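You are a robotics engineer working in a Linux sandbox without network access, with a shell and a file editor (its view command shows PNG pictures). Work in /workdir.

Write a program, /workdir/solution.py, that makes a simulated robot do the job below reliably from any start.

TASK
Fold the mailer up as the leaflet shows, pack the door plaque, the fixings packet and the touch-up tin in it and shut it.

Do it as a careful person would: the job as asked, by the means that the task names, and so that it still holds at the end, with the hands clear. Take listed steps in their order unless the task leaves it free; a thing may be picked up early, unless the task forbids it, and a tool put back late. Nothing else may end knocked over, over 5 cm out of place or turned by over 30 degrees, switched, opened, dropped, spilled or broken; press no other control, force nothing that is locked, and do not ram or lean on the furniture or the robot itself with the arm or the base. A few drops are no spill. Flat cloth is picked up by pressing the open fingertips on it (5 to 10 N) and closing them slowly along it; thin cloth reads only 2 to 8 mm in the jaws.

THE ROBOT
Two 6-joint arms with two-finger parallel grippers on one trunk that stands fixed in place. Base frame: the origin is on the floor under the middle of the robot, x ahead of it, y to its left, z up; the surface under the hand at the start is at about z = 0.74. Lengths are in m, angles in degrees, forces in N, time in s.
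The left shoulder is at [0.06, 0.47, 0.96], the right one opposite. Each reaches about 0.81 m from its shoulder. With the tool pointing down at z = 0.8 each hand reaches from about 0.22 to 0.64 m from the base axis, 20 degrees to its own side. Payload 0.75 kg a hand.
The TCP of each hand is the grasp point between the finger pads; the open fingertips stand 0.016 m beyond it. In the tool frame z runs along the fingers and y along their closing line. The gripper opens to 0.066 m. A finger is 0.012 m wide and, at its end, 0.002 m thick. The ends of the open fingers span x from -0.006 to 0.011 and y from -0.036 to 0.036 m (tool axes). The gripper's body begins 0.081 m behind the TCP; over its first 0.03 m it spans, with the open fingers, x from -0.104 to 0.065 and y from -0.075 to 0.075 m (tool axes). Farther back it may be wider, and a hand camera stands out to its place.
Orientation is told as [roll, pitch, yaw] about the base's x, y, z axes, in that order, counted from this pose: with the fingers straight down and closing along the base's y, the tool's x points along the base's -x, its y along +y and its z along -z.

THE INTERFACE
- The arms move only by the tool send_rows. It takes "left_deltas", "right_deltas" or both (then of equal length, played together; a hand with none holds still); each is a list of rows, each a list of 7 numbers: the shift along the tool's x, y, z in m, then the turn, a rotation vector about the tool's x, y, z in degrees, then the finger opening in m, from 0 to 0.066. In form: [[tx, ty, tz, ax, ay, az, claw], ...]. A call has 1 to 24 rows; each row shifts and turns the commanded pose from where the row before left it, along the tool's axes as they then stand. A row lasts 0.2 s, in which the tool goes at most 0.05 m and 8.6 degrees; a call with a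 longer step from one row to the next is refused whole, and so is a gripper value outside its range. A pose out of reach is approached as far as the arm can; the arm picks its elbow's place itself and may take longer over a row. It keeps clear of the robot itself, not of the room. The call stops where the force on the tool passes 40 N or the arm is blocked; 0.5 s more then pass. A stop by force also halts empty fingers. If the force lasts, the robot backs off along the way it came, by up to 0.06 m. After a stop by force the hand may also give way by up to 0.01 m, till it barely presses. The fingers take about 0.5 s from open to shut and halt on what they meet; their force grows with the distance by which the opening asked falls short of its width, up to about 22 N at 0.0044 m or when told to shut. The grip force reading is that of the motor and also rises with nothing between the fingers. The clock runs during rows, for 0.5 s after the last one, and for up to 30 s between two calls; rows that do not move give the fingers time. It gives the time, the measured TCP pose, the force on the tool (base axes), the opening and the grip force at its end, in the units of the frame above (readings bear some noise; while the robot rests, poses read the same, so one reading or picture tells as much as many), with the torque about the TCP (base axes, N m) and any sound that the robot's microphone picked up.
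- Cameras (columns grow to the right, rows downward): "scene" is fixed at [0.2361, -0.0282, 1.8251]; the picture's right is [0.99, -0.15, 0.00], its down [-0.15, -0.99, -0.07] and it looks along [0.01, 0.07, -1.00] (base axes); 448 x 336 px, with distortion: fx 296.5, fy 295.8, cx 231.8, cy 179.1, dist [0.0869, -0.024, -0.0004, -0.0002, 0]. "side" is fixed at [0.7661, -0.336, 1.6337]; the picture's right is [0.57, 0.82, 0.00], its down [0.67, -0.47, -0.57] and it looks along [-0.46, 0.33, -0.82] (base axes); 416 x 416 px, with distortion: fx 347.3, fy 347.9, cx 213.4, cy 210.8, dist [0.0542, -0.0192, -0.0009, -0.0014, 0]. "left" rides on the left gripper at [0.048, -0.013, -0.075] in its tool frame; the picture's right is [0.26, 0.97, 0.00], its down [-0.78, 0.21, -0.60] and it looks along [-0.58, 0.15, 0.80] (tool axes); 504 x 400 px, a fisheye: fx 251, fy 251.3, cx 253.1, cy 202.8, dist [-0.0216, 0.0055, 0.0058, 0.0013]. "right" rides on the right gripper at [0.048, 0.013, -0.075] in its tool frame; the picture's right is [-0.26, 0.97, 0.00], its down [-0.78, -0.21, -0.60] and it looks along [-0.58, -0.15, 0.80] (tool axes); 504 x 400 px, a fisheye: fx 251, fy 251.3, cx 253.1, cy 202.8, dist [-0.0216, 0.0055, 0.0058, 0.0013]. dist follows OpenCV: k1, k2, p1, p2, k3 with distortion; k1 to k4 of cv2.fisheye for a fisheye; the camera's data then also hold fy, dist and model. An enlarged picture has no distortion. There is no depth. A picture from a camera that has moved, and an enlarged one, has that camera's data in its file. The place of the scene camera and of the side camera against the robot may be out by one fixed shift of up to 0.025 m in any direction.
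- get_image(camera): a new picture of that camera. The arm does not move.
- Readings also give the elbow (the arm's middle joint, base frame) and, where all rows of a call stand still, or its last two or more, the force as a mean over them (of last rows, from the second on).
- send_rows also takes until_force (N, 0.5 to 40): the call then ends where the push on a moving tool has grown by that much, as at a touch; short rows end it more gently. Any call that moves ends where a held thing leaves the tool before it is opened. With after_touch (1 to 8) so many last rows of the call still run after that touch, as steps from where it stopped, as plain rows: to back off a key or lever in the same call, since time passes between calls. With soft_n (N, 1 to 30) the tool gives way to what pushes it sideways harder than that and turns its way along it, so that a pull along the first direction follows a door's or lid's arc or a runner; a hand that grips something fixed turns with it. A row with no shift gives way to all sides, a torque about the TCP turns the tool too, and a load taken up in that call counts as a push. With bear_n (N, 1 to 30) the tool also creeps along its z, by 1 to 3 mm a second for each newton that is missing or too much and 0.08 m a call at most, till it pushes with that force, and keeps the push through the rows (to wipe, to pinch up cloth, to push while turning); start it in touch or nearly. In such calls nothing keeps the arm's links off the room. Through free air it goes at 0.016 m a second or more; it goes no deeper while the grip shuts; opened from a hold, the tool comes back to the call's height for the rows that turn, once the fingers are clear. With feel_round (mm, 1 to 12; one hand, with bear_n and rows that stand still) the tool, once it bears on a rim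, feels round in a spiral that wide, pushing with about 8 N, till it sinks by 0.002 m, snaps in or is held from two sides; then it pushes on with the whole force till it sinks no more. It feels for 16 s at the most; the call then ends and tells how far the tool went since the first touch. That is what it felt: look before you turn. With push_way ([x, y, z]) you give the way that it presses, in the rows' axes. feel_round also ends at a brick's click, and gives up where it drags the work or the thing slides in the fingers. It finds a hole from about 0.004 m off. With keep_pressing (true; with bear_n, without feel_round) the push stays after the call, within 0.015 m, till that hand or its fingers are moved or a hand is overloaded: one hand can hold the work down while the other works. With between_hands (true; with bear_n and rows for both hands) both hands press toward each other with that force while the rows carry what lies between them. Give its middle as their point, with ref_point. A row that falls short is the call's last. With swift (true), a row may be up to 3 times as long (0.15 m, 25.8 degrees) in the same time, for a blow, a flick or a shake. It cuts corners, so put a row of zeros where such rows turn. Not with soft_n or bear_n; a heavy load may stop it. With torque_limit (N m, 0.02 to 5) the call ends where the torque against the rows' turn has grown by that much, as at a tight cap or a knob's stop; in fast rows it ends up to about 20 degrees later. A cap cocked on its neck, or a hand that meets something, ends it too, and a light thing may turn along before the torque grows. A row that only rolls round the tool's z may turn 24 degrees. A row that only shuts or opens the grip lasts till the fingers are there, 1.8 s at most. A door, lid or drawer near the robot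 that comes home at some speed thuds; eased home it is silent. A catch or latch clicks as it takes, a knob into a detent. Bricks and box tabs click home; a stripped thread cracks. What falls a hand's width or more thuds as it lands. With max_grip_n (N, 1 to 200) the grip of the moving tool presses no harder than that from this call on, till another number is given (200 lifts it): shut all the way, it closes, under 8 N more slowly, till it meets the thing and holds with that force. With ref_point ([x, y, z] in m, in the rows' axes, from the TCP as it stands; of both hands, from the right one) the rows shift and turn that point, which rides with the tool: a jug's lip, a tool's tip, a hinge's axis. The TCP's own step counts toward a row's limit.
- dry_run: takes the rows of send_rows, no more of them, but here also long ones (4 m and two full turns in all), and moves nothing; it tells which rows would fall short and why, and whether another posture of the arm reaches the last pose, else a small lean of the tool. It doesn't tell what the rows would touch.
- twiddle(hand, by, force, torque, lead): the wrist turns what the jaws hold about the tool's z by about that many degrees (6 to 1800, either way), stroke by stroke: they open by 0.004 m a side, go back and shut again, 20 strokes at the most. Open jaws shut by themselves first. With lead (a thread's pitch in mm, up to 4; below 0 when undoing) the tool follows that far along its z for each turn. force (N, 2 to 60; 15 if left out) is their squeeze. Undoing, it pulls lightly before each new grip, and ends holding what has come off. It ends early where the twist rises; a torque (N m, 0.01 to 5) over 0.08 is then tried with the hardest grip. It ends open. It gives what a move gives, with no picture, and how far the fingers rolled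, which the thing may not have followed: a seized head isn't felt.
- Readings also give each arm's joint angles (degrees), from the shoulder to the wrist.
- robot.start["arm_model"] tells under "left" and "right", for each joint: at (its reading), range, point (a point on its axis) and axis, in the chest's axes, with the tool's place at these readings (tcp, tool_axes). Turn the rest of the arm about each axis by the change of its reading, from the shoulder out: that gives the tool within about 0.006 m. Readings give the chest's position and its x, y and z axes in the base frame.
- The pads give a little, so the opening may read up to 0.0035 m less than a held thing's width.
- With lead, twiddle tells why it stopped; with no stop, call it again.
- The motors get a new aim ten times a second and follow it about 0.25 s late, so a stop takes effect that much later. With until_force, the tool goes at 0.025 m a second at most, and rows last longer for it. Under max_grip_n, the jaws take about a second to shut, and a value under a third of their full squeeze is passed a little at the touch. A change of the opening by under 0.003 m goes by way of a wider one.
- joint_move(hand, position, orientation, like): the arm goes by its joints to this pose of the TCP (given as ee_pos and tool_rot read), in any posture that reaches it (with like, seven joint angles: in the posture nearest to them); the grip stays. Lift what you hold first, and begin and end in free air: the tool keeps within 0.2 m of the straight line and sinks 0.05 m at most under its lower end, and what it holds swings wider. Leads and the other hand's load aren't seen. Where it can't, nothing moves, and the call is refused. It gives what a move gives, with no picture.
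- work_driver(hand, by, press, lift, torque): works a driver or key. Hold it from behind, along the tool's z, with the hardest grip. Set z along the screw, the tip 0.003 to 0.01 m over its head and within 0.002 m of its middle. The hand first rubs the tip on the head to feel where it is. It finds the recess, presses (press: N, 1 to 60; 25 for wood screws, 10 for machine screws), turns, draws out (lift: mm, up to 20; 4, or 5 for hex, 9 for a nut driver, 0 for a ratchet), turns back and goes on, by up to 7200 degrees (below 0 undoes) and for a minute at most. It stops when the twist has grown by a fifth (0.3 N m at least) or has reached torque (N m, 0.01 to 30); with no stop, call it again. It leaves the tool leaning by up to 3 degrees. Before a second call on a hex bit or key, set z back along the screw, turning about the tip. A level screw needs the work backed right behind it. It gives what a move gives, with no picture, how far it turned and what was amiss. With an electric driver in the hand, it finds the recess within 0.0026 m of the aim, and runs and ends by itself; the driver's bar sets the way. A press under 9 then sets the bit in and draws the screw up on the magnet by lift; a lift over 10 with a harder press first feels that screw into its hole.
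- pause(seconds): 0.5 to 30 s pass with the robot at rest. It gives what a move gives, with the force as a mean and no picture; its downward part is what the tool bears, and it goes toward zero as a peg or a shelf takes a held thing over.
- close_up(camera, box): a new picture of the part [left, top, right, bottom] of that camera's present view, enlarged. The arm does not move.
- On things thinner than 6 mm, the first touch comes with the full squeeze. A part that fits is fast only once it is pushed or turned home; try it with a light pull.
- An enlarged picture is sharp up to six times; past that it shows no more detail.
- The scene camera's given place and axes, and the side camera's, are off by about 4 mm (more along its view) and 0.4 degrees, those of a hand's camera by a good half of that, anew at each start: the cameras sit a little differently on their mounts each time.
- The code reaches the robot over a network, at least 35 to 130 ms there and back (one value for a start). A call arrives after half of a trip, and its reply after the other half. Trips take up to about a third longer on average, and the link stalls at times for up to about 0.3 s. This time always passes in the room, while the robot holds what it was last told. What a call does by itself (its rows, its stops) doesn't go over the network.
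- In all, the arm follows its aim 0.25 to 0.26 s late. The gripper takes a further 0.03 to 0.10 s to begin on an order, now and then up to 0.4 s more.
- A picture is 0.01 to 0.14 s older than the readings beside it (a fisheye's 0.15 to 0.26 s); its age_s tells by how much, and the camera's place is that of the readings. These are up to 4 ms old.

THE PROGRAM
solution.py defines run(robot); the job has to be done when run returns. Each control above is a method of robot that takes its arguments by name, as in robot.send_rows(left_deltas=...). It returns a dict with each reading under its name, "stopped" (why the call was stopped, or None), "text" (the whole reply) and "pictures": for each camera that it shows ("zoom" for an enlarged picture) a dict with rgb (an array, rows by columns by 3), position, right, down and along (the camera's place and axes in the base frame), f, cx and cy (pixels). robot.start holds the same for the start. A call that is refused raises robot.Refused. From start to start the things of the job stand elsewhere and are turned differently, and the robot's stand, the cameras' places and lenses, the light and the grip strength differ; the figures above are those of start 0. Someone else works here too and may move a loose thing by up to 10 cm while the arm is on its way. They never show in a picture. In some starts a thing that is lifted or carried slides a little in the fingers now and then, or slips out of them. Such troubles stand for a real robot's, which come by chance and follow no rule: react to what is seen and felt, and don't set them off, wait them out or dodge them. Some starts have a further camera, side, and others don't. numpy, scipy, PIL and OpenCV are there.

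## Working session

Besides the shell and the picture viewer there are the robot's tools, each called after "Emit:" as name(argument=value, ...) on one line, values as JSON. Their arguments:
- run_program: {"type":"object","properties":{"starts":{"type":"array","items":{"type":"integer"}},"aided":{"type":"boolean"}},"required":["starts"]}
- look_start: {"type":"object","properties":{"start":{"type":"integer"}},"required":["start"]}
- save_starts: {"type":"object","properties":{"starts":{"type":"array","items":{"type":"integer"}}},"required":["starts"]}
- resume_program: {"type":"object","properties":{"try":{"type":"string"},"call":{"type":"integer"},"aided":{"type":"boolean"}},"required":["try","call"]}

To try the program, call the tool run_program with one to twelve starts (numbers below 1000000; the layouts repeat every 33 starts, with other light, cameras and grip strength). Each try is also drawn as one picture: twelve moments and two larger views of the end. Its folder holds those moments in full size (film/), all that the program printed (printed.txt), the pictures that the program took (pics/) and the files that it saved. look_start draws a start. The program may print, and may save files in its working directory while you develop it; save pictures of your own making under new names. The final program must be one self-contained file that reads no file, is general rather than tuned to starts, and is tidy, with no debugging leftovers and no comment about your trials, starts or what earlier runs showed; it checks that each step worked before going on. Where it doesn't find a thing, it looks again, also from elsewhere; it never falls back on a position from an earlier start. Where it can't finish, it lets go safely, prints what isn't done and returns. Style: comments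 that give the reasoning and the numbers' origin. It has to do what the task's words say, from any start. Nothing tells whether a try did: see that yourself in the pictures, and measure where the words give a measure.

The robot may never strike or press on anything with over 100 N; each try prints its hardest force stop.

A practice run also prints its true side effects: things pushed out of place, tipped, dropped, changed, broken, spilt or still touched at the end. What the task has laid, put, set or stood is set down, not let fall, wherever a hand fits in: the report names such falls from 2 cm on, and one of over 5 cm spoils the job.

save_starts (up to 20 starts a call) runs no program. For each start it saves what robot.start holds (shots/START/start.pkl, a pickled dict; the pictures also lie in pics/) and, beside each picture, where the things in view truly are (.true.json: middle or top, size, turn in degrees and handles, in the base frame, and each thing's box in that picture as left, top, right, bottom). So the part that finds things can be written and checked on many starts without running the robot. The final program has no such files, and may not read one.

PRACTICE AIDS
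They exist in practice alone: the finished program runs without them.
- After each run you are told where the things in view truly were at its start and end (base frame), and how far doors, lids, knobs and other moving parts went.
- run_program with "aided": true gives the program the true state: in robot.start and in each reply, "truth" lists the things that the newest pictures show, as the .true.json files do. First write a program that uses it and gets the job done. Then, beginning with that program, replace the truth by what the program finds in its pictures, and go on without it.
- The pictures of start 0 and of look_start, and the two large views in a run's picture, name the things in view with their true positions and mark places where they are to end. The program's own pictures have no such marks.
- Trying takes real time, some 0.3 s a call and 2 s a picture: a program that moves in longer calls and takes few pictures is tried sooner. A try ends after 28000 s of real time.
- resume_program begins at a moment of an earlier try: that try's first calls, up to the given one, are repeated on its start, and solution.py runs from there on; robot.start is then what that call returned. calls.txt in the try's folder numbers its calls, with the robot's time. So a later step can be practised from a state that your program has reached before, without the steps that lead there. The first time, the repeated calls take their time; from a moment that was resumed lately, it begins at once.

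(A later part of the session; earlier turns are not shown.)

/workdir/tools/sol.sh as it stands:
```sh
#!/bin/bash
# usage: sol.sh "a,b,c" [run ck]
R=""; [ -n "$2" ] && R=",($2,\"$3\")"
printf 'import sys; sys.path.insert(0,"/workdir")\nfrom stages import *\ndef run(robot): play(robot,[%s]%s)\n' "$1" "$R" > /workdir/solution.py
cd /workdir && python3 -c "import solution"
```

```bash
cd /workdir; sed -n 190,222p stages.py
```

```text
    B.move(right=[L(a) for a in range(4,top+1,4)]+[None]*8); see(s); p(top); ex(s,*s.skip,'front','floor')
    B.move(left=[H3(s,7),H3(s,30),s.box.pose((-70,-100,100),*ori(*H3O))],right=[BH(s,top+30,ph=top-6)],step=.015); p('off'); ex(s,*s.skip[:4],nose=0,front=30,back=62)
    B.move(right=[BH(s,np.interp(a,[0,25,top],[62,66,top+36]),ph=a) for a in range(top-10,-1,-5)]+[BH(s,62,4),BH(s,62,8),None]); see(s); p('down'); fix(s); ex(s,*s.skip,front=32,back=65)
FPO=[-1,8,5,24,22]
def mix(a,b,t):
    A,B_=frame(*ori(*a)),frame(*ori(*b)); R=A@rot(rotvec(A.T@B_)*np.clip(t,0,1)); return R[:,2],R[:,1]
FPO=[-1,8,5,24,22]
def FP(s,th,most=0,load=1,gap=0):
    """the front finger's inner face behind the front wall"""
    t=np.interp(max(th,most-25),[40,110,155],[0,.35,1]); l,mu=np.array(FPO[1:3])*(1-t)+np.array(FPO[3:])*t; face=np.radians(l+6); H=(FPX[0],-54); rr=54
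    tip=arc(H,(0,-1),th,65,-1.5)+[0,11*np.sin(face)-gap,-11*np.cos(face)] if th<90-np.degrees(face) else arc(H,(0,-1),th,rr,-2-gap)
    a=np.radians(th); f=load*torque(th,max(most,ang0),.48)/rr*1000; n,r=np.array([0,np.sin(a),np.cos(a)]),np.array([0,-np.cos(a),np.sin(a)]); Q=RX(l)@rot([0,-np.radians(mu),0])
    return s.box.pose(tip,-Q[:,2],-FPO[0]*Q[:,1],np.interp(max(th,most),[45,120],[.066,.03]),FPO[0],f*(n-(not most)*np.interp(th,[40,70,110,130],[0,.4,.4,0])*r))
ang0=60
def front3(s):
    B=s.B; p=lambda tag:st(s,tag,KF,f=(-1,1),force=True); A=lambda *a,**k:FP(s,*a,**k); r0=angs(s)['front']; sh=lambda q,*v:(q[0]+s.box.R@v,*q[1:3]); q=A(r0)
    B.move(left=[sh(q,0,-.01,.06),sh(q,0,-.01,0)],free=True); p('behind'); ex(s,*s.skip,'front')
    B.move(left=[A(t) for t in np.linspace(r0,90,10)]); p(90)
    B.move(left=[A(t) for t in np.linspace(96,125,6)]); p(125)
    B.move(left=[A(t) for t in np.linspace(131,151,5)]+[None]*2); p(151); B.take(B.robot.pause(seconds=4)); see(s); p('held'); shot(s,(0,0,40),70)
    B.move(left=[A(t,most=153) for t in(146,138,130)]); ex(s,*s.skip,back=92)
    def R(t,d): q=BH(s,t,d); return (*q[:3],q[3]-q[1][:,1]*torque(t,0,.48)/.056*.6)
    B.move(right=[R(t,10) for t in np.linspace(68,92,6)]+[BH(s,92,14)]+[None]*5); p('raised')
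    q=A(88,153,load=0,gap=8); B.move(left=[A(t,most=153) for t in np.linspace(122,92,5)]+[q,sh(q,-.02,0,.05)]); see(s); p('rest'); fix(s); ex(s,*s.skip[:-1],front=87)
def earFL(s): fix(s); s.B.travel(left=[s.box.pose((-120,-70,140),*ori(25,190,50),.04),EAR(s,'left',-1,88,95,70,-10,.04)]); ear(s,'left',-1,angs(s)['front'])
def earBL(s): fix(s); ear(s,'left',1,angs(s)['back'])
def hook(s,h,up,down,Y=-28):
    fix(s); B=s.B; n=h[0].upper(); o=HANDS[h=='left']; p=sp(s,h); ex(s,*(('back','lid','earBR','wingR') if h=='left' else ()),'outer'+n,'top'+n,'inner'+n); W=lambda *a:SW(s,h,*a,Y=Y)
    B.move(**{o:up,h:[W((230,110),40,0),W((245,50),44,0),W((243,8),46,0),None]},free=True); see(s); p('lifted'); shot(s,(SG[h]*120,0,30),80)
    B.move(**{h:[W((220,5),46,0),None]},step=.008); p('under')
    B.move(**{o:down,h:[W((218,7),46,0),SC(s,h,14,8,46,Y=Y),None,None]}); see(s); p('lowered'); fix(s)
def hookL(s): fix(s); hook(s,'left',[BH(s,88,3),BH(s,76,ph=7),BH(s,70,ph=24),None],[BH(s,76,ph=8),BH(s,86,3),BH(s,92,16),None],Y=20)
def hookR(s):
```

```bash
cd /workdir; tools/sol.sh wings2,tuck2,press 86 unholdR; cat /tmp/d9.py; cat dry.py; cat chk.py
```

```text
import sys; sys.path.insert(0,'/workdir')
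from dry import *
A=dict(back=83,front=84,lid=12,earFL=90,earFR=90,earBL=90,earBR=90,outerL=90,outerR=90,topL=82,topR=82,innerL=98,innerR=98,wingL=0,wingR=0,tuck=0)
for code in sys.argv[2:] or ['']:
    print('--',code); bx=[.35,0,-90]; exec(code,dict(vars(stages),bx=bx))
    try: run(sys.argv[1],Box(bx[0],bx[1],np.radians(bx[2])),A,lambda s:dict(left=stages.SP(s,'left',0),right=stages.SP(s,'right',.03,z=100,Y=-30)))
    except Trouble as e: print(e)
"""dry run of stages: clearances along every move"""
import sys; sys.path.insert(0,'/workdir')
import chk, har, stages, inspect
from chk import *
def run(names,box,ang,start=None,thr=5,pic=None):
    s=har.S(); s.box=box; s.ang=dict(ang); s.skip=(); B=s.B=Body(type('R',(),dict(start=START,pause=lambda *a,**k:None,get_image=lambda *a,**k:None))())
    B.take=lambda r:r; B.settle=lambda *a,**k:True; s.dry=True
    for h,pose in (start(s) if start else {}).items():
        a=B.arm[h]; a.goal_q=a.q=solve(h,*pose[:2]); a.grip=pose[2]
    def send(plan,**o):
        worst={}; n=len(next(iter(plan.values())))
        for i in range(n):
            P={}; M={}
            for h in plan: B.arm[h].side=np.clip(B.arm[h].side+(plan[h][i][0]-B.arm[h].goal_q)/np.radians(.3),-1,1)
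            for h in plan: B.arm[h].goal_q,B.arm[h].grip,B.arm[h].push=plan[h][i]; B.arm[h].q=plan[h][i][0]
            for h,a in B.arm.items():
                pose=(*a.goal,a.grip)
                if h in plan:
                    m,P[h]=margins(s.box,h,pose,[s.ang],skip=('floor',)+tuple(k for k in s.skip if h=='right' or k not in('back','lid','earBR','wingR') or len(s.skip)<4)); d=np.degrees(a.goal_q); m.pop('ftable')
                    m.update(shoulder=(66-d[1])*2,elbow=d[2]-35,wrist=min(abs(d[4])-8,120-d[4])*2,roll=172-abs(d[5]))
                    J=a.fk(a.goal_q)[2]; Fr=np.linalg.solve(J@J.T+1e-4*np.eye(6),J@(-a.side*[.5,3.4,3.7,.3,.3,.05]))[3:]-a.push; m['force']=35-np.linalg.norm(Fr)
                    M.update({h[0].upper()+k:v for k,v in m.items()})
                else: P[h]=pts(s.box,h,pose)
            M['hands']=cKDTree(P['left']).query(P['right'])[0].min()-8
            for k,v in M.items():
                if v<worst.get(k,(thr,))[0]: worst[k]=(v,i)
        f=[x for x in inspect.stack() if x.filename.endswith('stages.py') and x.function!='<lambda>'][0]
        if worst: print(f'{f.function}:{f.lineno} n={n}',' '.join(f'{k}={v:.0f}@{i}' for k,(v,i) in sorted(worst.items(),key=lambda kv:kv[1])))
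        s.P=P; return True
    B.send=send
    for k in('st','see','shot','fix'): setattr(stages,k,lambda *a,**k:None)
    stages.angs=lambda s:s.ang
    sc=[]; stages.snap=lambda s:sc.append((s.P,dict(s.ang)))
    for n in names.split(','): getattr(stages,n)(s)
    if sc: picture(sc[:3],sc=.7)
    return s
"""offline reach / clearance checks"""
import os; os.environ['OPENBLAS_NUM_THREADS']='1'
from dev import *
from scipy.spatial import cKDTree
def boxpts(x,y,z,d=5):
    g=[np.linspace(a,b,max(2,int((b-a)/d)+1)) for a,b in(x,y,z)]
    P=np.stack(np.meshgrid(*g),-1).reshape(-1,3)
    on=np.any([(P[:,i]==g[i][0])|(P[:,i]==g[i][-1]) for i in range(3)],0); return P[on]
def finger():
    P=[]
    for h in np.r_[0:30:2,30:85:4]:
        w=np.interp(h,[0,46,60,85],[4.7,19.5,27,27]); cx=np.interp(h,[0,46],[3,1.5])
        yi=np.interp(h,[0,60,85],[0,6,6]); yo=np.interp(h,[0,47,55,85],[2.1,24,25.5,25.5]); wo=np.interp(h,[0,31,60,85],[4.7,12,20,20])
        for t in np.linspace(-1,1,7): P+=[[cx+t*w,yi,16.3-h],[cx+t*wo,yo,16.3-h]]
        for s in(1,-1):
            for t in(.33,.66): P.append([cx+s*(w+(wo-w)*t),yi+(yo-yi)*t,16.3-h])
    return np.array(P)
FING=finger()
def BODY(h):
    s=-1 if h=='left' else 1
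    return np.vstack([boxpts((-20,20),(-73,73),(-105,-72),7),boxpts((42,65),(s*13-14,s*13+14),(-95,-64),7),boxpts((20,55),(-10,10),(-120,-95),9),
      boxpts((-104,-55),(-23,23),(-135,-84),8),boxpts((-60,-20),(-20,20),(-150,-110),9),boxpts((-30,30),(-38,38),(-200,-105),10)])
BODYS={h:BODY(h) for h in HANDS}
def handpts(h,p,R,g):
    F=FING+[0,g*500,0]; return p+np.vstack([F,F*[1,-1,1],BODYS[h]])@R.T/1000
TIPMASK=np.r_[FING[:,2]>12,FING[:,2]>12,np.zeros(len(BODYS['left']),bool)]
DM={}
for k,p in PANELS.items():
    lo=p['poly'].min(0)-40; n=((p['poly'].max(0)+40-lo)*2).astype(int); im=np.full(n[::-1],255,np.uint8); cv2.fillPoly(im,[np.round((p['poly']-lo)*2).astype(np.int32)],0)
    DM[k]=(lo,n-1,cv2.distanceTransform(im,cv2.DIST_L2,5)/2)
FC={}
def paneldist(P,ang):
    """P in box frame mm -> {panel: clearance of each point}"""
    out={}; key=tuple(sorted(ang.items()))
    if key not in FC: FC[key]=fold(ang)
    if ang.get('nose'): P=(P-[0,-54,1.5])@rot([np.radians(ang['nose']),0,0])+[0,-54,1.5]
    if ang.get('pitch'): P=(P-[0,54,1.5])@rot([-np.radians(ang['pitch']),0,0])+[0,54,1.5]
    for k,M in FC[key].items():
        Q=(P-([0,0,1.5]+M[:3,3]))@M[:3,:3]; lo,n,D=DM[k]; i=np.clip((Q[:,:2]-lo)*2+.5,0,n).astype(int)
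        out[k]=np.hypot(D[i[:,1],i[:,0]],np.maximum(np.abs(Q[:,2])-1.5,0))
    return out
START=pickle.load(open('/workdir/shots/27/start.pkl','rb'))
ARMS={h:Arm(h,START) for h in HANDS}
def check(box,ang,tag='',near=8,q0=None,**poses):
    s=f'{tag:10s}'; P={}
    for h,(p,R,g,*_) in poses.items():
        a=ARMS[h]; q=a.q
        p0,R0,_=a.fk(q); dr=rotvec(R0.T@R)
        for t in np.linspace(0,1,8)[1:]:
            if q is not None: q=a.ik(p0+(p-p0)*t,R0@rot(dr*t),q)
        s+=f' {h[0].upper()}:'+('NOIK' if q is None else str(np.degrees(q).round().astype(int).tolist()).replace(' ','')+('LIM' if np.any(q<a.limits[:,0]+.05)|np.any(q>a.limits[:,1]-.05) else ''))
        W=handpts(h,p,R,g); P[h]=(W-box.o)@box.R*1000
        s+=f' lowbody{P[h][2*len(FING):,2].min():.0f}'
        for k,d in paneldist(P[h],ang).items():
            m=d[~TIPMASK].min()
            if m<near and not (k=='floor' and m>3): s+=f' {k}={m:.0f}'
    if len(P)==2: s+=f' | hands {cKDTree(P["left"]).query(P["right"])[0].min():.0f}'
    print(s); return P
def picture(scenes,out='/workdir/view/a.png',sc=.9):
    rows=[]
    for P,ang in scenes:
        ims=[]
        for u,v,o in(((1,0,0),(0,1,0),(270,290)),((1,0,0),(0,0,1),(270,400)),((0,1,0),(0,0,1),(240,400))):
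            im=np.full((int(440*sc),int(540*sc),3),255,np.uint8); pr=lambda Q:(np.stack([Q@u+o[0],o[1]-Q@v],1)*sc).astype(int)
            for h,c in(('left',(200,120,0)),('right',(0,120,230))):
                for x,y in pr(P[h]) if h in P else []: cv2.circle(im,(int(x),int(y)),1,c,-1)
            for k,M in fold(ang).items():
                Q=np.c_[PANELS[k]['poly'],np.zeros(len(PANELS[k]['poly']))]@M[:3,:3].T+M[:3,3]+[0,0,1.5]; cv2.polylines(im,[pr(Q).astype(np.int32)],True,(0,0,0),1,cv2.LINE_AA)
            ims.append(im)
        rows.append(np.hstack(ims))
    cv2.imwrite(out,np.vstack(rows))
def ori(lean,az,roll):
    """tool z, y: leaning toward az; roll=0: fingers close along the level line across the lean, camera up; 90: closing in the lean's plane"""
    z=tilt(lean,az); a=np.radians(az); y0=np.array([np.sin(a),-np.cos(a),0]); return z,rot(z*np.radians(roll))@y0
def solve(h,p,R):
    a=ARMS[h]; best=None
    for q0 in (a.q,a.q+[0,.3,0,.8,-.5,0],a.q+[0,.3,0,-.8,-.5,0]):
        q=a.ik(p,R,q0)
        if q is None: continue
        q=(q+np.pi)%(2*np.pi)-np.pi
        if q[4]<0: q=q+[0,0,0,np.pi,-2*q[4],np.pi]; q=(q+np.pi)%(2*np.pi)-np.pi
        return q
HGT=np.r_[16.3-FING[:,2],16.3-FING[:,2]]
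def margins(box,h,pose,angs,others=(),skip=()):
    p,R,g=pose[:3]; W=handpts(h,p,R,g); P=(W-box.o)@box.R*1000; n=2*len(FING); m={}
    m['table']=P[n:,2].min()-6; m['ftable']=((P[:n,2]-min(P[:n][HGT<3,2].min(),3))/np.maximum(HGT,1))[HGT>10].min()*100
    m['stand']=np.maximum(W[:,0]-.21,W[:,2]-.85).min()*1000
    far=np.r_[HGT>14,np.ones(len(P)-n,bool)]; w=np.r_[np.clip(50/np.maximum(HGT,1),1,3),np.ones(len(P)-n)]
    for ang in angs:
        for k,d in paneldist(P[far],ang).items():
            if k not in skip: m[k]=min(m.get(k,99),((d-(0 if True else 2))*w[far]).min())
    for O in others: m['hand']=min(m.get('hand',99),O.query(P)[0].min()-8)
    return m,P
def jm(h,pose):
    q=solve(h,*pose[:2]); a=ARMS[h]
    if q is None: return {'ik':-99},None
    d=np.degrees(q); lim=np.degrees(a.limits)
    J=a.fk(q)[2]; M=np.linalg.solve(J@J.T+1e-4*np.eye(6),J)[3:]; fr=max(np.linalg.norm(M@[0,3,e*3.2,0,0,0]) for e in(1,-1))
    return {'force':(30-fr)*1.5,'shoulder':(66-d[1])*2,'elbow':d[2]-35,'wrist':min(d[4]-10,120-d[4])*2,'roll':165-abs(d[5]),'fore':150-abs(d[3])},d
def best(box,h,tip,angs,g=0,finger=0,others=(),skip=(),leans=range(0,65,10),azs=range(0,360,15),rolls=range(0,360,30),top=4,cond=None):
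    out=[]; trees=[cKDTree(O) for O in others]
    for l in leans:
        for az in (azs if l else list(azs)[:1]):
            for r in rolls:
                z,y=ori(l,az,r)
                if cond and not cond(z,y): continue
                pose=box.pose(tip,z,y,g,finger); W=handpts(h,*pose[:3])
                if W[2*len(FING):,2].min()<TABLE+.005 or np.maximum(W[:,0]-.205,W[:,2]-.845).min()<0: continue
                m,P=margins(box,h,pose,angs,trees,skip); out.append([min(m.values()),l,az,r,m,pose])
    out.sort(key=lambda o:-o[0]); res=[]
    for o in out:
        if len(res)>=top and o[0]<res[top-1][0]: break
        j,q=jm(h,o[5]); o[4].update(j); o[0]=min(o[4].values()); res.append(o+[q]); res.sort(key=lambda o:-o[0])
    for o in res[:top]: print(f'  {h} {tip} lean {o[1]} az {o[2]} roll {o[3]}:',' '.join(f'{k}={v:.0f}' for k,v in sorted(o[4].items(),key=lambda kv:kv[1])[:4]),None if o[6] is None else o[6].round().astype(int).tolist())
    return res
def pts(box,h,pose): return (handpts(h,*pose[:3])-box.o)@box.R*1000
def report(box,h,pose,angs,tag='',others=(),skip=()):
    m,P=margins(box,h,pose,angs,[cKDTree(O) for O in others],skip); j,q=jm(h,pose); m.update(j)
    print(tag,h,' '.join(f'{k}={v:.0f}' for k,v in sorted(m.items(),key=lambda kv:kv[1])[:5]),None if q is None else q.round().astype(int).tolist()); return P

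def search(box,h,tip,angs,g=0,finger=0,others=(),skip=(),lean=(0,80),az=(-180,180),roll=(0,360),n=500,top=2,tag=''):
    """random search, then local refinement; tip may be a function of a vector in [0,1]^2"""
    rs=np.random.RandomState(0); trees=[cKDTree(O) for O in others]; lo,hi=np.array([lean,az,roll,(0,1),(0,1)],float).T; T=tip if callable(tip) else lambda u:tip
    def f(x,floor=-1e9):
        pose=box.pose(T(x[3:]),*ori(*x[:3]),g,finger); m,P=margins(box,h,pose,angs,trees,skip); q=None
        if min(m.values())>floor: j,q=jm(h,pose); m.update(j)
        v=np.array(list(m.values()),float); return v.min()+.05*np.minimum(v,15).mean(),x,m,q
    C=[]
    for i in range(n): C.append(f(lo+(hi-lo)*rs.rand(5),0 if i>20 else -1e9)); 
    C=sorted([c for c in C if c[3] is not None],key=lambda c:-c[0])[:top+2]; R=[]
    for c in C:
        for i in range(90):
            d=f(np.clip(c[1]+rs.randn(5)*[5,8,12,.25,.25]*(1-i/110),lo,hi),c[0]-1)
            if d[3] is not None and d[0]>c[0]: c=d
        R.append(c)
    for v,x,m,q in sorted(R,key=lambda c:-c[0])[:top]: print(f'{tag} {h} {np.round(T(x[3:])).astype(int).tolist()} ori{tuple(np.round(x[:3]).astype(int).tolist())}:',' '.join(f'{k}={v:.0f}' for k,v in sorted(m.items(),key=lambda kv:kv[1])[:4]),q.round().astype(int).tolist(),flush=True)
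```

View /workdir/runs/086_start27/film.png

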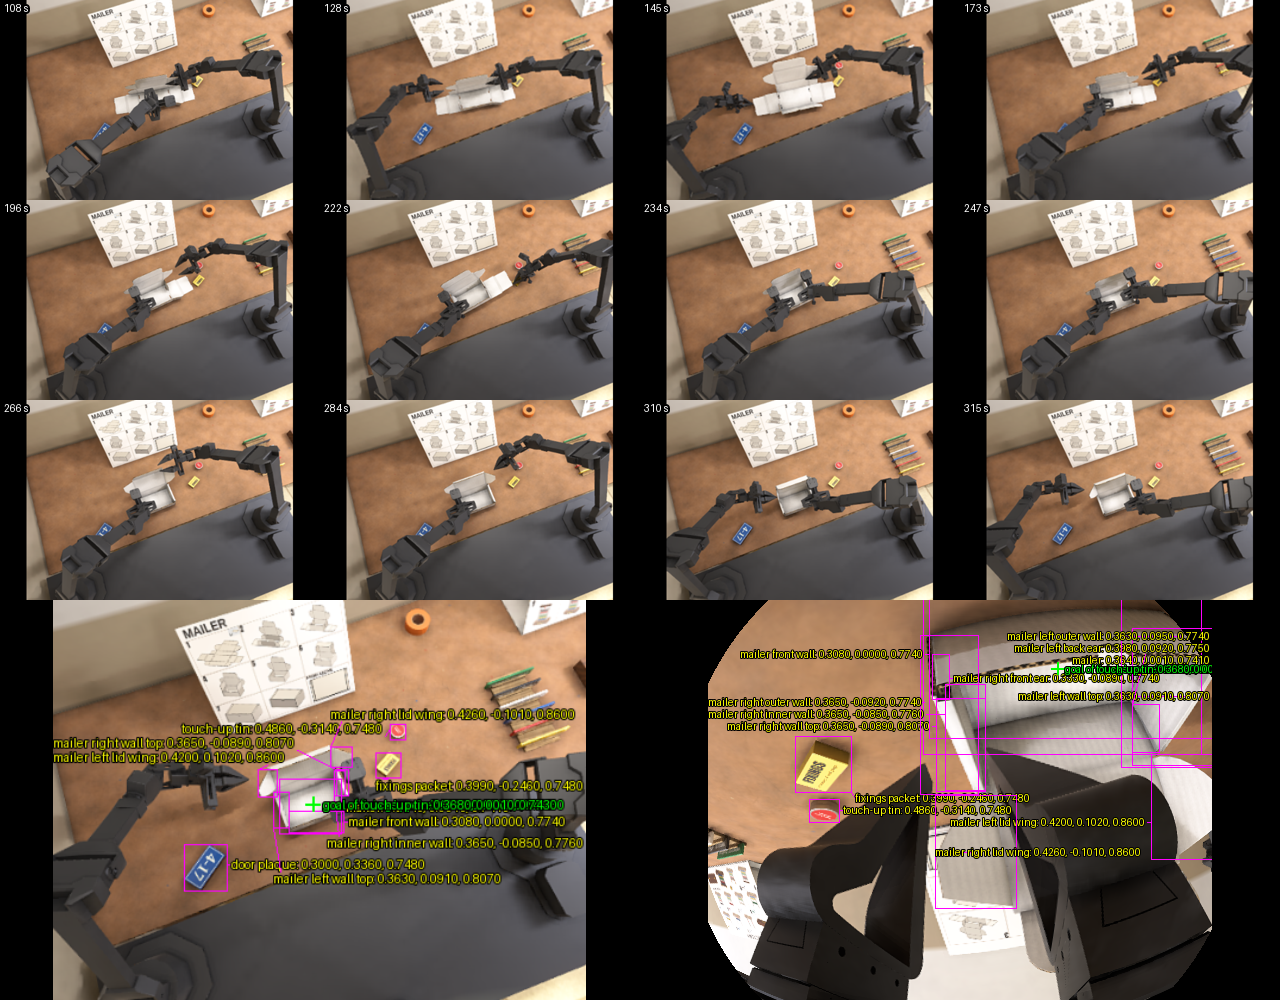

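```bash
cd /workdir; python3 /tmp/d9.py unholdL,wings2,tuck2,press "bx[:]=[.364,0,-89]; import stages"
```

```text
-- bx[:]=[.364,0,-89]; import stages
unhold:350 n=7 LouterL=0@0 LtopL=0@0 LinnerL=0@0 LearFL=0@0 Lfront=4@1
tuck2:318 n=21 Rforce=2@12 Lforce=3@20
tuck2:318 n=7 Rforce=-3@4 Rlid=0@6 Lforce=3@0 RwingR=4@6 RearBR=4@6
tuck2:320 n=9 Rforce=-7@7 Rlid=0@0 RwingR=3@0 RearBR=3@0 Lforce=4@0
tuck2:321 n=6 Lstand=-3@4
tuck2:322 n=6 Lstand=-11@2 Rforce=-8@5 Rlid=0@0 RwingR=3@0 RearBR=3@0
press:327 n=14 Lforce=-0@10
press:327 n=12 Ltuck=0@2
press:328 n=7 Ltuck=0@0
```

Emit:
resume_program(try="086_start27", call=210, aided=true)

```text
start 27: the program ran to its end; ended at 372 s after 38 calls; force stops 0; side effects: none; picture: runs/087_start27/film.png
truly, at the start (base frame, m): mailer middle [0.324, -0.002, 0.741], turned -87.0 degrees; door plaque middle [0.3, 0.336, 0.748], turned 127.0 degrees; mailer inside top [0.328, -0.002, 0.743], turned -87.0 degrees; fixings packet middle [0.381, -0.291, 0.748], turned 132.0 degrees; touch-up tin middle [0.486, -0.314, 0.748], turned -162.0 degrees; mailer left back ear middle [0.403, 0.116, 0.741], turned to 0.0 degrees (shut 90.0, open 0.0); mailer left lid wing middle [0.49, 0.112, 0.741], turned to 0.0 degrees (shut 90.0, open 0.0); mailer left outer wall middle [0.317, 0.124, 0.741], turned to -0.0 degrees (shut 90.0, open 0.0); mailer left wall top middle [0.316, 0.16, 0.741], turned to 0.0 degrees (shut 90.0, open 0.0); mailer back wall middle [0.41, 0.002, 0.741], turned to -0.0 degrees (shut 90.0, open 0.0); mailer left inner wall middle [0.314, 0.195, 0.741], turned to 0.0 degrees (shut 90.0, open 0.0); mailer lid middle [0.495, 0.006, 0.741], turned to -0.0 degrees (shut 90.0, open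 0.0); mailer left front ear middle [0.233, 0.107, 0.741], turned to -0.0 degrees (shut 90.0, open 0.0); mailer tuck flap middle [0.576, 0.011, 0.741], turned to -0.0 degrees (shut 90.0, open 0.0); mailer front wall middle [0.238, -0.006, 0.741], turned to 0.0 degrees (shut 90.0, open 0.0); mailer right back ear middle [0.414, -0.111, 0.741], turned to 0.0 degrees (shut 90.0, open 0.0)
truly, at the end (base frame, m): mailer middle [0.302, 0.082, 0.741], turned -114.0 degrees; door plaque middle [0.3, 0.336, 0.748], turned 127.0 degrees; mailer inside top [0.306, 0.08, 0.743], turned -114.0 degrees; fixings packet middle [0.399, -0.248, 0.748], turned 119.0 degrees; touch-up tin middle [0.486, -0.314, 0.748], turned -162.0 degrees; mailer right lid wing middle [0.299, -0.029, 0.856], turned to 28.7 degrees (shut 90.0, open 0.0); mailer tuck flap middle [0.321, 0.074, 0.924], turned to 48.9 degrees (shut 90.0, open 0.0); mailer lid middle [0.351, 0.06, 0.858], turned to 16.6 degrees (shut 90.0, open 0.0); mailer right wall top middle [0.265, 0.0, 0.807], turned to 78.5 degrees (shut 90.0, open 0.0); mailer right back ear middle [0.297, -0.014, 0.775], turned to 89.4 degrees (shut 90.0, open 0.0); mailer back wall middle [0.355, 0.058, 0.774], turned to 82.9 degrees (shut 90.0, open 0.0); mailer right inner wall middle [0.267, 0.003, 0.776], turned to 100.7 degrees (shut 90.0, open 0.0); mailer right front ear middle [0.235, 0.014, 0.775], turned to 89.4 degrees (shut 90.0, open 0.0); mailer right outer wall middle [0.264, -0.003, 0.774], turned to 89.6 degrees (shut 90.0, open 0.0); mailer front wall middle [0.25, 0.106, 0.774], turned to 84.3 degrees (shut 90.0, open 0.0); mailer left lid wing middle [0.382, 0.159, 0.856], turned to 31.1 degrees (shut 90.0, open 0.0)
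truly, parts that move: mailer left back ear turns from 90 (shut) to 0 (open) degrees: 0 at the start, 0 to 90 on the way, 89.4 at the end; mailer left lid wing turns from 90 (shut) to 0 (open) degrees: 0 at the start, 0 to 80.4 on the way, 31.1 at the end; mailer left outer wall turns from 90 (shut) to 0 (open) degrees: -0 at the start, -0 to 90.4 on the way, 89.6 at the end; mailer left wall top turns from 90 (shut) to 0 (open) degrees: 0 at the start, 0 to 81.2 on the way, 80.1 at the end; mailer back wall turns from 90 (shut) to 0 (open) degrees: -0 at the start, -0 to 83.2 on the way, 82.9 at the end; mailer left inner wall turns from 90 (shut) to 0 (open) degrees: 0 at the start, 0 to 100.4 on the way, 99.2 at the end; mailer lid turns from 90 (shut) to 0 (open) degrees: -0 at the start, -47.4 to 22.6 on the way, 16.6 at the end; mailer left front ear turns from 90 (shut) to 0 (open) degrees: -0 at the start, -0 to 90 on the way, 89.4 at the end
RESUME MISMATCH 0.0023999999999999577
behind 323s L[-123,52,133] R[122,57,138] M[-2,0,1]+0 t0 lid=-2.5 tuck=43.9 wingL=40.3 wingR=31.6
in 326s L[-76,26,138] R[77,24,140] M[3,-55,1]-4 t0 lid=-2.3 tuck=44.1 wingL=40.2 wingR=31.7
20 328s L[-78,3,124] R[76,4,127] M[3,-74,1]-3 t0 lid=-1.6 tuck=44.2 wingL=40.2 wingR=31.7
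52 331s L[-78,-19,84] R[75,-17,88] M[3,-89,1]-3 t0 back=82.7 lid=-2.3 wingL=40.2 wingR=31.7
rest 333s L[-144,-14,94] R[141,-13,97] M[3,-89,1]-3 t0 wingL=40.2 wingR=31.6
== wings2 call 222
ready 341s L[0,61,210]F[18,9,1] R[7,65,55]F[-7,11,-9] M[-23,-10,1]-2 t0 back=82.7 front=84.4 lid=-2.6 tuck=44.3 wingR=31.7
bent 344s L[-7,-30,87]F[3,-1,6] R[6,49,52]F[1,-1,4] M[-26,-12,1]-5 t0 back=83.2 front=84.3 lid=21.6 tuck=61.6 wingR=25.1
entered 346s L[-6,-32,64]F[4,0,8] R[6,48,52]F[1,0,5] M[-26,-13,1]-5 t0 back=83.2 front=84.3 lid=22.1 tuck=79.7 wingR=25.1
free 348s L[-1,-83,101]F[2,2,-9] R[9,95,82]F[0,-3,-8] M[-26,-13,1]-5 t0 back=83.2 front=84.3 lid=22.6 tuck=61.4 wingR=25.1
== tuck2 call 236
pressed 355s L[-7,-29,50]F[1,1,7] R[25,112,86]F[-1,0,-6] M[-28,2,2]-12 t0 back=83 front=84.3 lid=17.2 wingR=28.7
free 361s L[-1,-11,144]F[0,-2,-10] R[24,114,88]F[-2,2,-6] M[-62,32,1]-17 t0 back=82.9 front=84.3 lid=16.6 tuck=48.9 wingR=28.7
later 371s L[0,-10,149]F[3,1,-6] R[24,114,90]F[-3,2,-4] M[-62,32,1]-17 t0 back=82.9 front=84.3 lid=16.6 tuck=48.9 wingL=31.1 wingR=28.7
== press call 248
```

```bash
cd /workdir; cat vis.py vis2.py; grep -n "wing\|tuck" runs/086_start27/printed.txt | head -5; head -30 runs/086_start27/printed.txt | cut -c1-220
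```

```text
import numpy as np, cv2
from scipy.spatial.transform import Rotation as Rot
from lib0 import project
def rot(v): return cv2.Rodrigues(np.asarray(v,float))[0]
T=1.5
def _panels():
    P={}
    def sym(h): return h+[(-x,y) for x,y in h[::-1]]
    notch=[(11*np.cos(a),-118.7+11*np.sin(a)) for a in np.radians([90,67,45,22,0])]
    # name: parent, pivot, axis, outline
    P['floor']=(None,None,None,sym([(93.3,-54),(93.3,54)]))
    P['front']=('floor',(0,-54),(-1,0),sym(notch[1:]+[(89.9,-118.7),(89.9,-54)]))
    P['back']=('floor',(0,54),(1,0),sym([(89.9,54),(89.9,118.9)]))
    P['lid']=('back',(0,118.9),(1,0),sym([(82,118.9),(82,223.6)]))
    P['tuck']=('lid',(0,223.6),(1,0),sym([(77,223.6)]+[(55+22*np.cos(a),260+22*np.sin(a)) for a in np.radians([0,22,45,67,90])]))
    ear=[(89.9,57.2),(135.5,57.2),(139,61),(139,100.4),(114.5,114.7),(89.9,116)]
    for s,n in((1,'R'),(-1,'L')):
        def add(name,parent,x,poly): P[name+n]=(parent,(s*x,0),(0,-s),[(s*a,b) for a,b in poly])
        add('outer','floor',93.3,[(93.3,-54),(98,-55),(158.3,-55),(158.3,55),(98,55),(93.3,54)])
        add('top','outer'+n,158.3,[(158.3,-50.5),(165.2,-50.5),(165.2,50.5),(158.3,50.5)])
        h=[(165.2,-50),(226.8,-48),(226.8,-39),(230.2,-36.5),(230.2,-20),(226.8,-17.5)]
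        add('inner','top'+n,165.2,h+[(a,-b) for a,b in h[::-1]])
        add('earB','back',89.9,ear); add('earF','front',89.9,[(a,-b) for a,b in ear])
        add('wing','lid',82,[(82,122),(90,122.3),(96.5,124.8),(109.3,132.6),(118.6,141),(128.3,152.5),(137.3,165.4),(137.3,196.5),(82,217)])
    out={}
    for k,(pa,pv,ax,poly) in P.items():
        poly=np.array(poly,float)
        if cv2.contourArea(poly.astype(np.float32),True)<0: poly=poly[::-1]
        out[k]=dict(parent=pa,poly=poly,pivot=None if pv is None else np.array([*pv,0.]),axis=None if ax is None else np.array([*ax,0.]))
    return out
PANELS=_panels()
def _samples(step=5):
    for k,p in PANELS.items():
        pts=[];tan=[];free=[]
        for a,b in zip(p['poly'],np.roll(p['poly'],-1,0)):
            L=np.linalg.norm(b-a); t=(b-a)/L; n=np.array([t[1],-t[0]]); m=max(1,int(L/step))
            if L<4: continue
            for i in range(m):
                q=a+t*L*(i+.5)/m
                pts.append([*q,0]); tan.append([*t,0])
                free.append(not any(cv2.pointPolygonTest(o['poly'].astype(np.float32),tuple(map(float,q+.6*n)),False)>0 for j,o in PANELS.items() if j!=k))
        if k=='floor':
            for sx in(1,-1):
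                for sy in(1,-1):
                    for d in(-7.5,-2.5,2.5,7.5):
                        for e in(1,-1): pts.append([sx*86.4+e*2.5,sy*28.2+d,0]); tan.append([0,-e,0]); free.append(True)
                    for e in(1,-1): pts.append([sx*86.4,sy*28.2+e*11.4,0]); tan.append([e,0,0]); free.append(True)
        p['pts'],p['tan'],p['free']=np.array(pts),np.array(tan),np.array(free)
_samples()
def fold(ang):
    """4x4 placement of each panel in the box frame (mm) for hinge angles in degrees"""
    F={}
    for k,p in PANELS.items():
        M=np.eye(4)
        if p['parent']:
            R=rot(p['axis']*np.radians(ang.get(k,0))); M[:3,:3]=R; M[:3,3]=p['pivot']-R@p['pivot']; M=F[p['parent']]@M
        F[k]=M
    return F
FLAT=np.vstack([p['pts'][p['free']] for p in PANELS.values()])+[0,0,T]
FLATN=np.cross(np.vstack([p['tan'][p['free']] for p in PANELS.values()]),[0,0,1])
def sample(img,uv):
    uv=np.asarray(uv,np.float32); sh=uv.shape[:-1]; uv=uv.reshape(-1,2); n=len(uv)
    pad=(-n)%1000; uv=np.vstack([uv,np.zeros((pad,2),np.float32)]).reshape(-1,1000,2)
    return cv2.remap(img,uv,None,cv2.INTER_LINEAR,borderMode=cv2.BORDER_CONSTANT,borderValue=float('nan')).reshape(-1)[:n].reshape(sh)
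def classes(rgb):
    """+1 card, -1 coloured background, 0 dark"""
    f=cv2.GaussianBlur(rgb.astype(np.float32),(0,0),1)+4; lo=f.min(2); 
    top=np.percentile(lo,97); white=np.median(f[lo>.85*top],0)
    g=f/white; sat=1-g.min(2)/g.max(2)
    S=np.zeros(lo.shape,np.float32); S[(sat>.25)&(g.max(2)>.2)]=-1; S[(sat<.18)&(g.min(2)>.55)]=1
    return S,g
def moved(c,w,t,about):
    R=rot(w); d=dict(c)
    for k in('right','down','along'): d[k]=R@c[k]
    d['position']=about+R@(c['position']-about)+t
    return d
def fit_cam(c,o,Rb,about,coarse=True):
    """true camera pose from the flat blank; turn about `about` and shift"""
    S,g=classes(c['rgb']); W=lambda P:o+P@Rb.T/1000
    x=np.zeros(6)
    if coarse:
        Sb=cv2.GaussianBlur(S,(0,0),2); Pi,Po=W(FLAT[::3]-6*FLATN[::3]),W(FLAT[::3]+6*FLATN[::3]); PP=np.vstack([Pi,Po]); sg=np.r_[np.ones(len(Pi)),-np.ones(len(Po))]
        G=np.radians(np.arange(-8,8.1,2)); best=-1e9
        for w in np.stack(np.meshgrid(G,G,G),-1).reshape(-1,3):
            s=np.nansum(sample(Sb,project(moved(c,w,0,about),PP))*sg)
            if s>best: best,x[:3]=s,w
    I=np.ascontiguousarray(cv2.GaussianBlur(g.min(2),(0,0),.7)).astype(np.float32)
    P=W(FLAT); N=FLATN@Rb.T; sig=np.array([.1,.1,.1,.02,.02,.02])
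    for r in(16,12,8,6,4,3,3):
        cc=moved(c,x[:3],x[3:],about); uv=project(cc,P); t=project(cc,P+np.cross([0,0,1],N)*.001)-uv
        n=np.stack([t[:,1],-t[:,0]],1); n/=np.linalg.norm(n,axis=1,keepdims=True); n*=np.sign(np.sum(n*(project(cc,P+N*.001)-uv),1))[:,None]
        d=np.arange(-r-2,r+2.1,.5); pr=sample(I,uv[:,None]+d[None,:,None]*n[:,None])
        gr=(pr[:,:-4]-pr[:,4:])*(pr[:,:-4]>.55); gr=np.nan_to_num(gr); dd=d[2:-2]
        j=np.argmax(gr*np.exp(-.5*(dd/r)**2)*(np.abs(dd)<=r),1); j=np.clip(j,1,len(dd)-2); i=np.arange(len(j))
        a,b_,e=gr[i,j-1],gr[i,j],gr[i,j+1]; off=dd[j]+.5*np.clip(.5*(a-e)/np.minimum(a-2*b_+e,-1e-6),-1,1)
        ok=(b_>.15)&np.isfinite(pr).all(1)&((P-cc['position'])@cc['along']>0)
        if ok.sum()<12: return None
        tg=uv+off[:,None]*n
        for it in range(4):
            f=lambda x:np.sum((project(moved(c,x[:3],x[3:],about),P[ok])-tg[ok])*n[ok],1)
            r0=f(x); J=np.stack([(f(x+1e-5*e)-r0)/1e-5 for e in np.eye(6)],1); w=1/(1+(r0/max(.6,r/6))**2)**2
            H=J.T@(J*w[:,None])+np.diag(1/sig**2); x=x-np.linalg.solve(H,J.T@(w*r0)+x/sig**2)
    return dict(x=x,n=int((np.abs(r0)<1).sum()),rms=float(np.sqrt(np.sum(w*r0**2)/w.sum())),cov=np.linalg.inv(H),cam=moved(c,x[:3],x[3:],about),res=r0,ok=ok)
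def draw(c,o,Rb,ang={},sc=1,col=(255,0,0)):
    im=cv2.resize(c['rgb'],None,fx=sc,fy=sc,interpolation=cv2.INTER_CUBIC); F=fold(ang)
    for k,p in PANELS.items():
        P=(p['pts']+[0,0,T])@F[k][:3,:3].T+F[k][:3,3]
        for u in (project(c,o+P@Rb.T/1000)+.5)*sc-.5:
            if np.all(np.abs(u)<5000): cv2.circle(im,tuple(np.round(u).astype(int).tolist()),1,col,-1)
    return im
from core import *
from vis import PANELS, fold, FLAT, FLATN, sample, classes, T, draw

def finger_edges(gap):
    P, along = [], []
    for s in (1, -1):
        a, b = np.array([7.74, 0, 16.3]), np.array([-1.69, 0, 16.3])
        for p, q, ts in ((a, b, np.linspace(.2, .8, 6)), (b, np.array([-17.95, 4.27, -30]), np.linspace(.06, .8, 10)),
                         (np.array([14.47, 14.4, -15]), a + [0, 2.14, 0], np.linspace(.2, .92, 10))):
            P += [((p + (q - p) * t) / 1000 + [0, gap / 2, 0]) * [1, s, 1] for t in ts]
            along += [unit(q - p) * [s, 1, s]] * len(ts)
    return np.array(P), np.array(along)

def gauss_newton(f, x, prior, scale, rounds=3):
    for _ in range(rounds):
        r = f(x)
        J = np.stack([(f(x + 1e-5 * e) - r) / 1e-5 for e in np.eye(len(x))], 1)
        w = 1 / (1 + (r / scale) ** 2) ** 2
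        H = J.T @ (J * w[:, None])
        x = x - np.linalg.solve(H + np.diag(prior ** -2.), J.T @ (w * r) + x / prior ** 2)
    return x, r, H

def fit_mount(c, gap):
    I = cv2.GaussianBlur(np.minimum(c["rgb"][..., 0], 150).astype(np.float32), (0, 0), .6)
    P, along = finger_edges(gap)
    x = np.zeros(6)
    for r in (20, 12, 8, 5, 3, 2, 2):
        cc = nudged(c, x, c["position"])
        uv = project(cc, P)
        t = project(cc, P + along * 1e-4) - uv
        n = t[:, ::-1] * [-1, 1] / np.linalg.norm(t, axis=1, keepdims=True)
        d = np.arange(-r - 1.5, r + 1.6, .25)
        prof = sample(I, uv[:, None] + d[:, None] * n[:, None])
        rise = prof[:, 12:] - prof[:, :-12]
        target, ok = uv + d[6:-6][rise.argmax(1)][:, None] * n, rise.max(1) > 15
        x, res, H = gauss_newton(lambda x: np.sum((project(nudged(c, x, c["position"]), P) - target) * n, 1)[ok],
                                 x, 3 * Arm.PRIOR[11:], max(.5, r / 5))
    return x, H, np.sum(np.abs(res) < .7) / len(P)

def cam_axes(c):
    return np.stack([c["right"], c["down"], c["along"]], 1)

def sqrt_info(H, floor):
    C = np.linalg.inv(H + np.eye(len(H))) + np.diag(floor ** 2)
    return np.linalg.cholesky(np.linalg.inv(C)).T

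def fit_arm(arm, views, mount, box_o, box_R):
    """views: (q, camera in tool axes, fitted camera in the world, point it was fitted about, information)"""
    def residuals(th):
        out = [th / Arm.PRIOR, mount[1] @ (th[11:] - mount[0])]
        for q, c_tool, seen, about, W in views:
            c = arm.camera(c_tool, q, th)
            Q = cam_axes(seen) @ cam_axes(c).T
            r = W @ np.r_[rotvec(Q), seen["position"] - about - Q @ (c["position"] - about)]
            out.append(r / (1 + r @ r / 25) ** .4)
        return np.concatenate(out)
    s = least_squares(residuals, arm.th, x_scale=Arm.PRIOR)
    return s.x, np.linalg.norm(s.fun[23:].reshape(-1, 6), axis=1)
2:slid 177s L[-92,8,30] R[170,16,114] M[-3,2,2]+0 t0 back=82.6 earBL=89.5 earFL=89.5 front=83.2 innerL=100.4 outerL=89.7 wingR=-1.4
4:behind 185s L[-89,5,30] R[132,74,26] M[-1,0,2]-0 t0 back=82.6 earBR=-0 wingR=-1.4
5:120 188s L[-90,5,30] R[74,30,33] M[-1,0,2]-0 t0 back=82.6 earBR=121.2 wingR=-1.4
6:shut 191s L[-90,5,30] R[66,45,29] M[-1,0,1]-0 t0 back=82.6 earBR=155.8 wingR=-1.4
8:held 193s L[-90,5,30] R[66,45,29] M[-1,0,2]-0 t0 back=82.6 earBR=156.2 wingR=-1.4
RESUME MISMATCH 0.0010000000000000009
slid 177s L[-92,8,30] R[170,16,114] M[-3,2,2]+0 t0 back=82.6 earBL=89.5 earFL=89.5 front=83.2 innerL=100.4 outerL=89.7 wingR=-1.4
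== slideL call 126
behind 185s L[-89,5,30] R[132,74,26] M[-1,0,2]-0 t0 back=82.6 earBR=-0 wingR=-1.4
120 188s L[-90,5,30] R[74,30,33] M[-1,0,2]-0 t0 back=82.6 earBR=121.2 wingR=-1.4
shut 191s L[-90,5,30] R[66,45,29] M[-1,0,1]-0 t0 back=82.6 earBR=155.8 wingR=-1.4
0.0149
held 193s L[-90,5,30] R[66,45,29] M[-1,0,2]-0 t0 back=82.6 earBR=156.2 wingR=-1.4
rest 196s L[-90,5,30] R[168,46,79] M[-1,0,2]-0 t0 back=82.6 earBR=88.2 wingR=-1.4
== earBR call 135
behind 206s L[-89,5,30] R[133,-78,29] M[-1,-1,1]-0 t0 earFR=-10.9 front=83.2
120 209s L[-90,5,30] R[73,-28,33] M[-2,0,1]-0 t0 earFR=122.2 front=83.2
shut 212s L[-90,6,30] R[65,-42,30] M[-2,0,1]+1 t0 earFR=157.5 front=85.4
0.0149
held 214s L[-90,5,30] R[65,-42,30] M[-2,0,1]+1 t0 earFR=157.4 front=85.4
rest 217s L[-90,5,30] R[171,-42,79] M[-2,0,1]+1 t0 earFR=89.1 front=85.4
== earFR call 145
lifted 222s R[240,-22,14]F[2,-13,16] M[-7,1,24]+0 t14 back=82.6 front=85.4 innerR=0.8 topR=0.6
under 223s R[218,-20,14]F[9,-9,17] M[-7,1,24]+0 t14 back=82.6 front=85.4 innerR=0.8 outerR=0.2 topR=0.6
lowered 226s R[211,-22,15]F[3,3,-8] M[-5,1,1]-1 t0 back=82.6 front=85.4 innerR=6 outerR=8.6 topR=6.5
== hookR call 153
130 228s R[87,-29,95]F[2,-1,-3] M[-1,-1,1]-0 t0 earBR=88.7 earFR=89.1 innerR=7.1 outerR=86 topR=19.6
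225 230s R[60,-24,31]F[9,-8,4] M[-1,-1,1]-0 t0 earBR=89.7 earFR=89.7 front=85.4 innerR=66.6 outerR=90.1 topR=83.4
   >> 232.6 ['stopped in row 8 (right hand): the held thing left the tool; the commanded pose is now the measured one']
258 234s R[81,-17,35]F[-15,9,-6] M[1,1,2]+1 t0 earBR=89.4 earFR=89.4 innerR=104.8 outerR=89.5 topR=68
== rollR call 159
pinched 237s R[84,0,31]F[-4,2,18] M[0,1,1]+1 t0 earBR=89.5 earFR=89.5 innerR=110.6 outerR=90 topR=69.4
0.0082
   >> 239.5 ['heard: click, click']
rocked 240s R[84,-2,29]F[12,-8,28] M[1,0,1]+0 t0 earBR=90 earFR=90 innerR=100.2 outerR=90.4 topR=80.2
```

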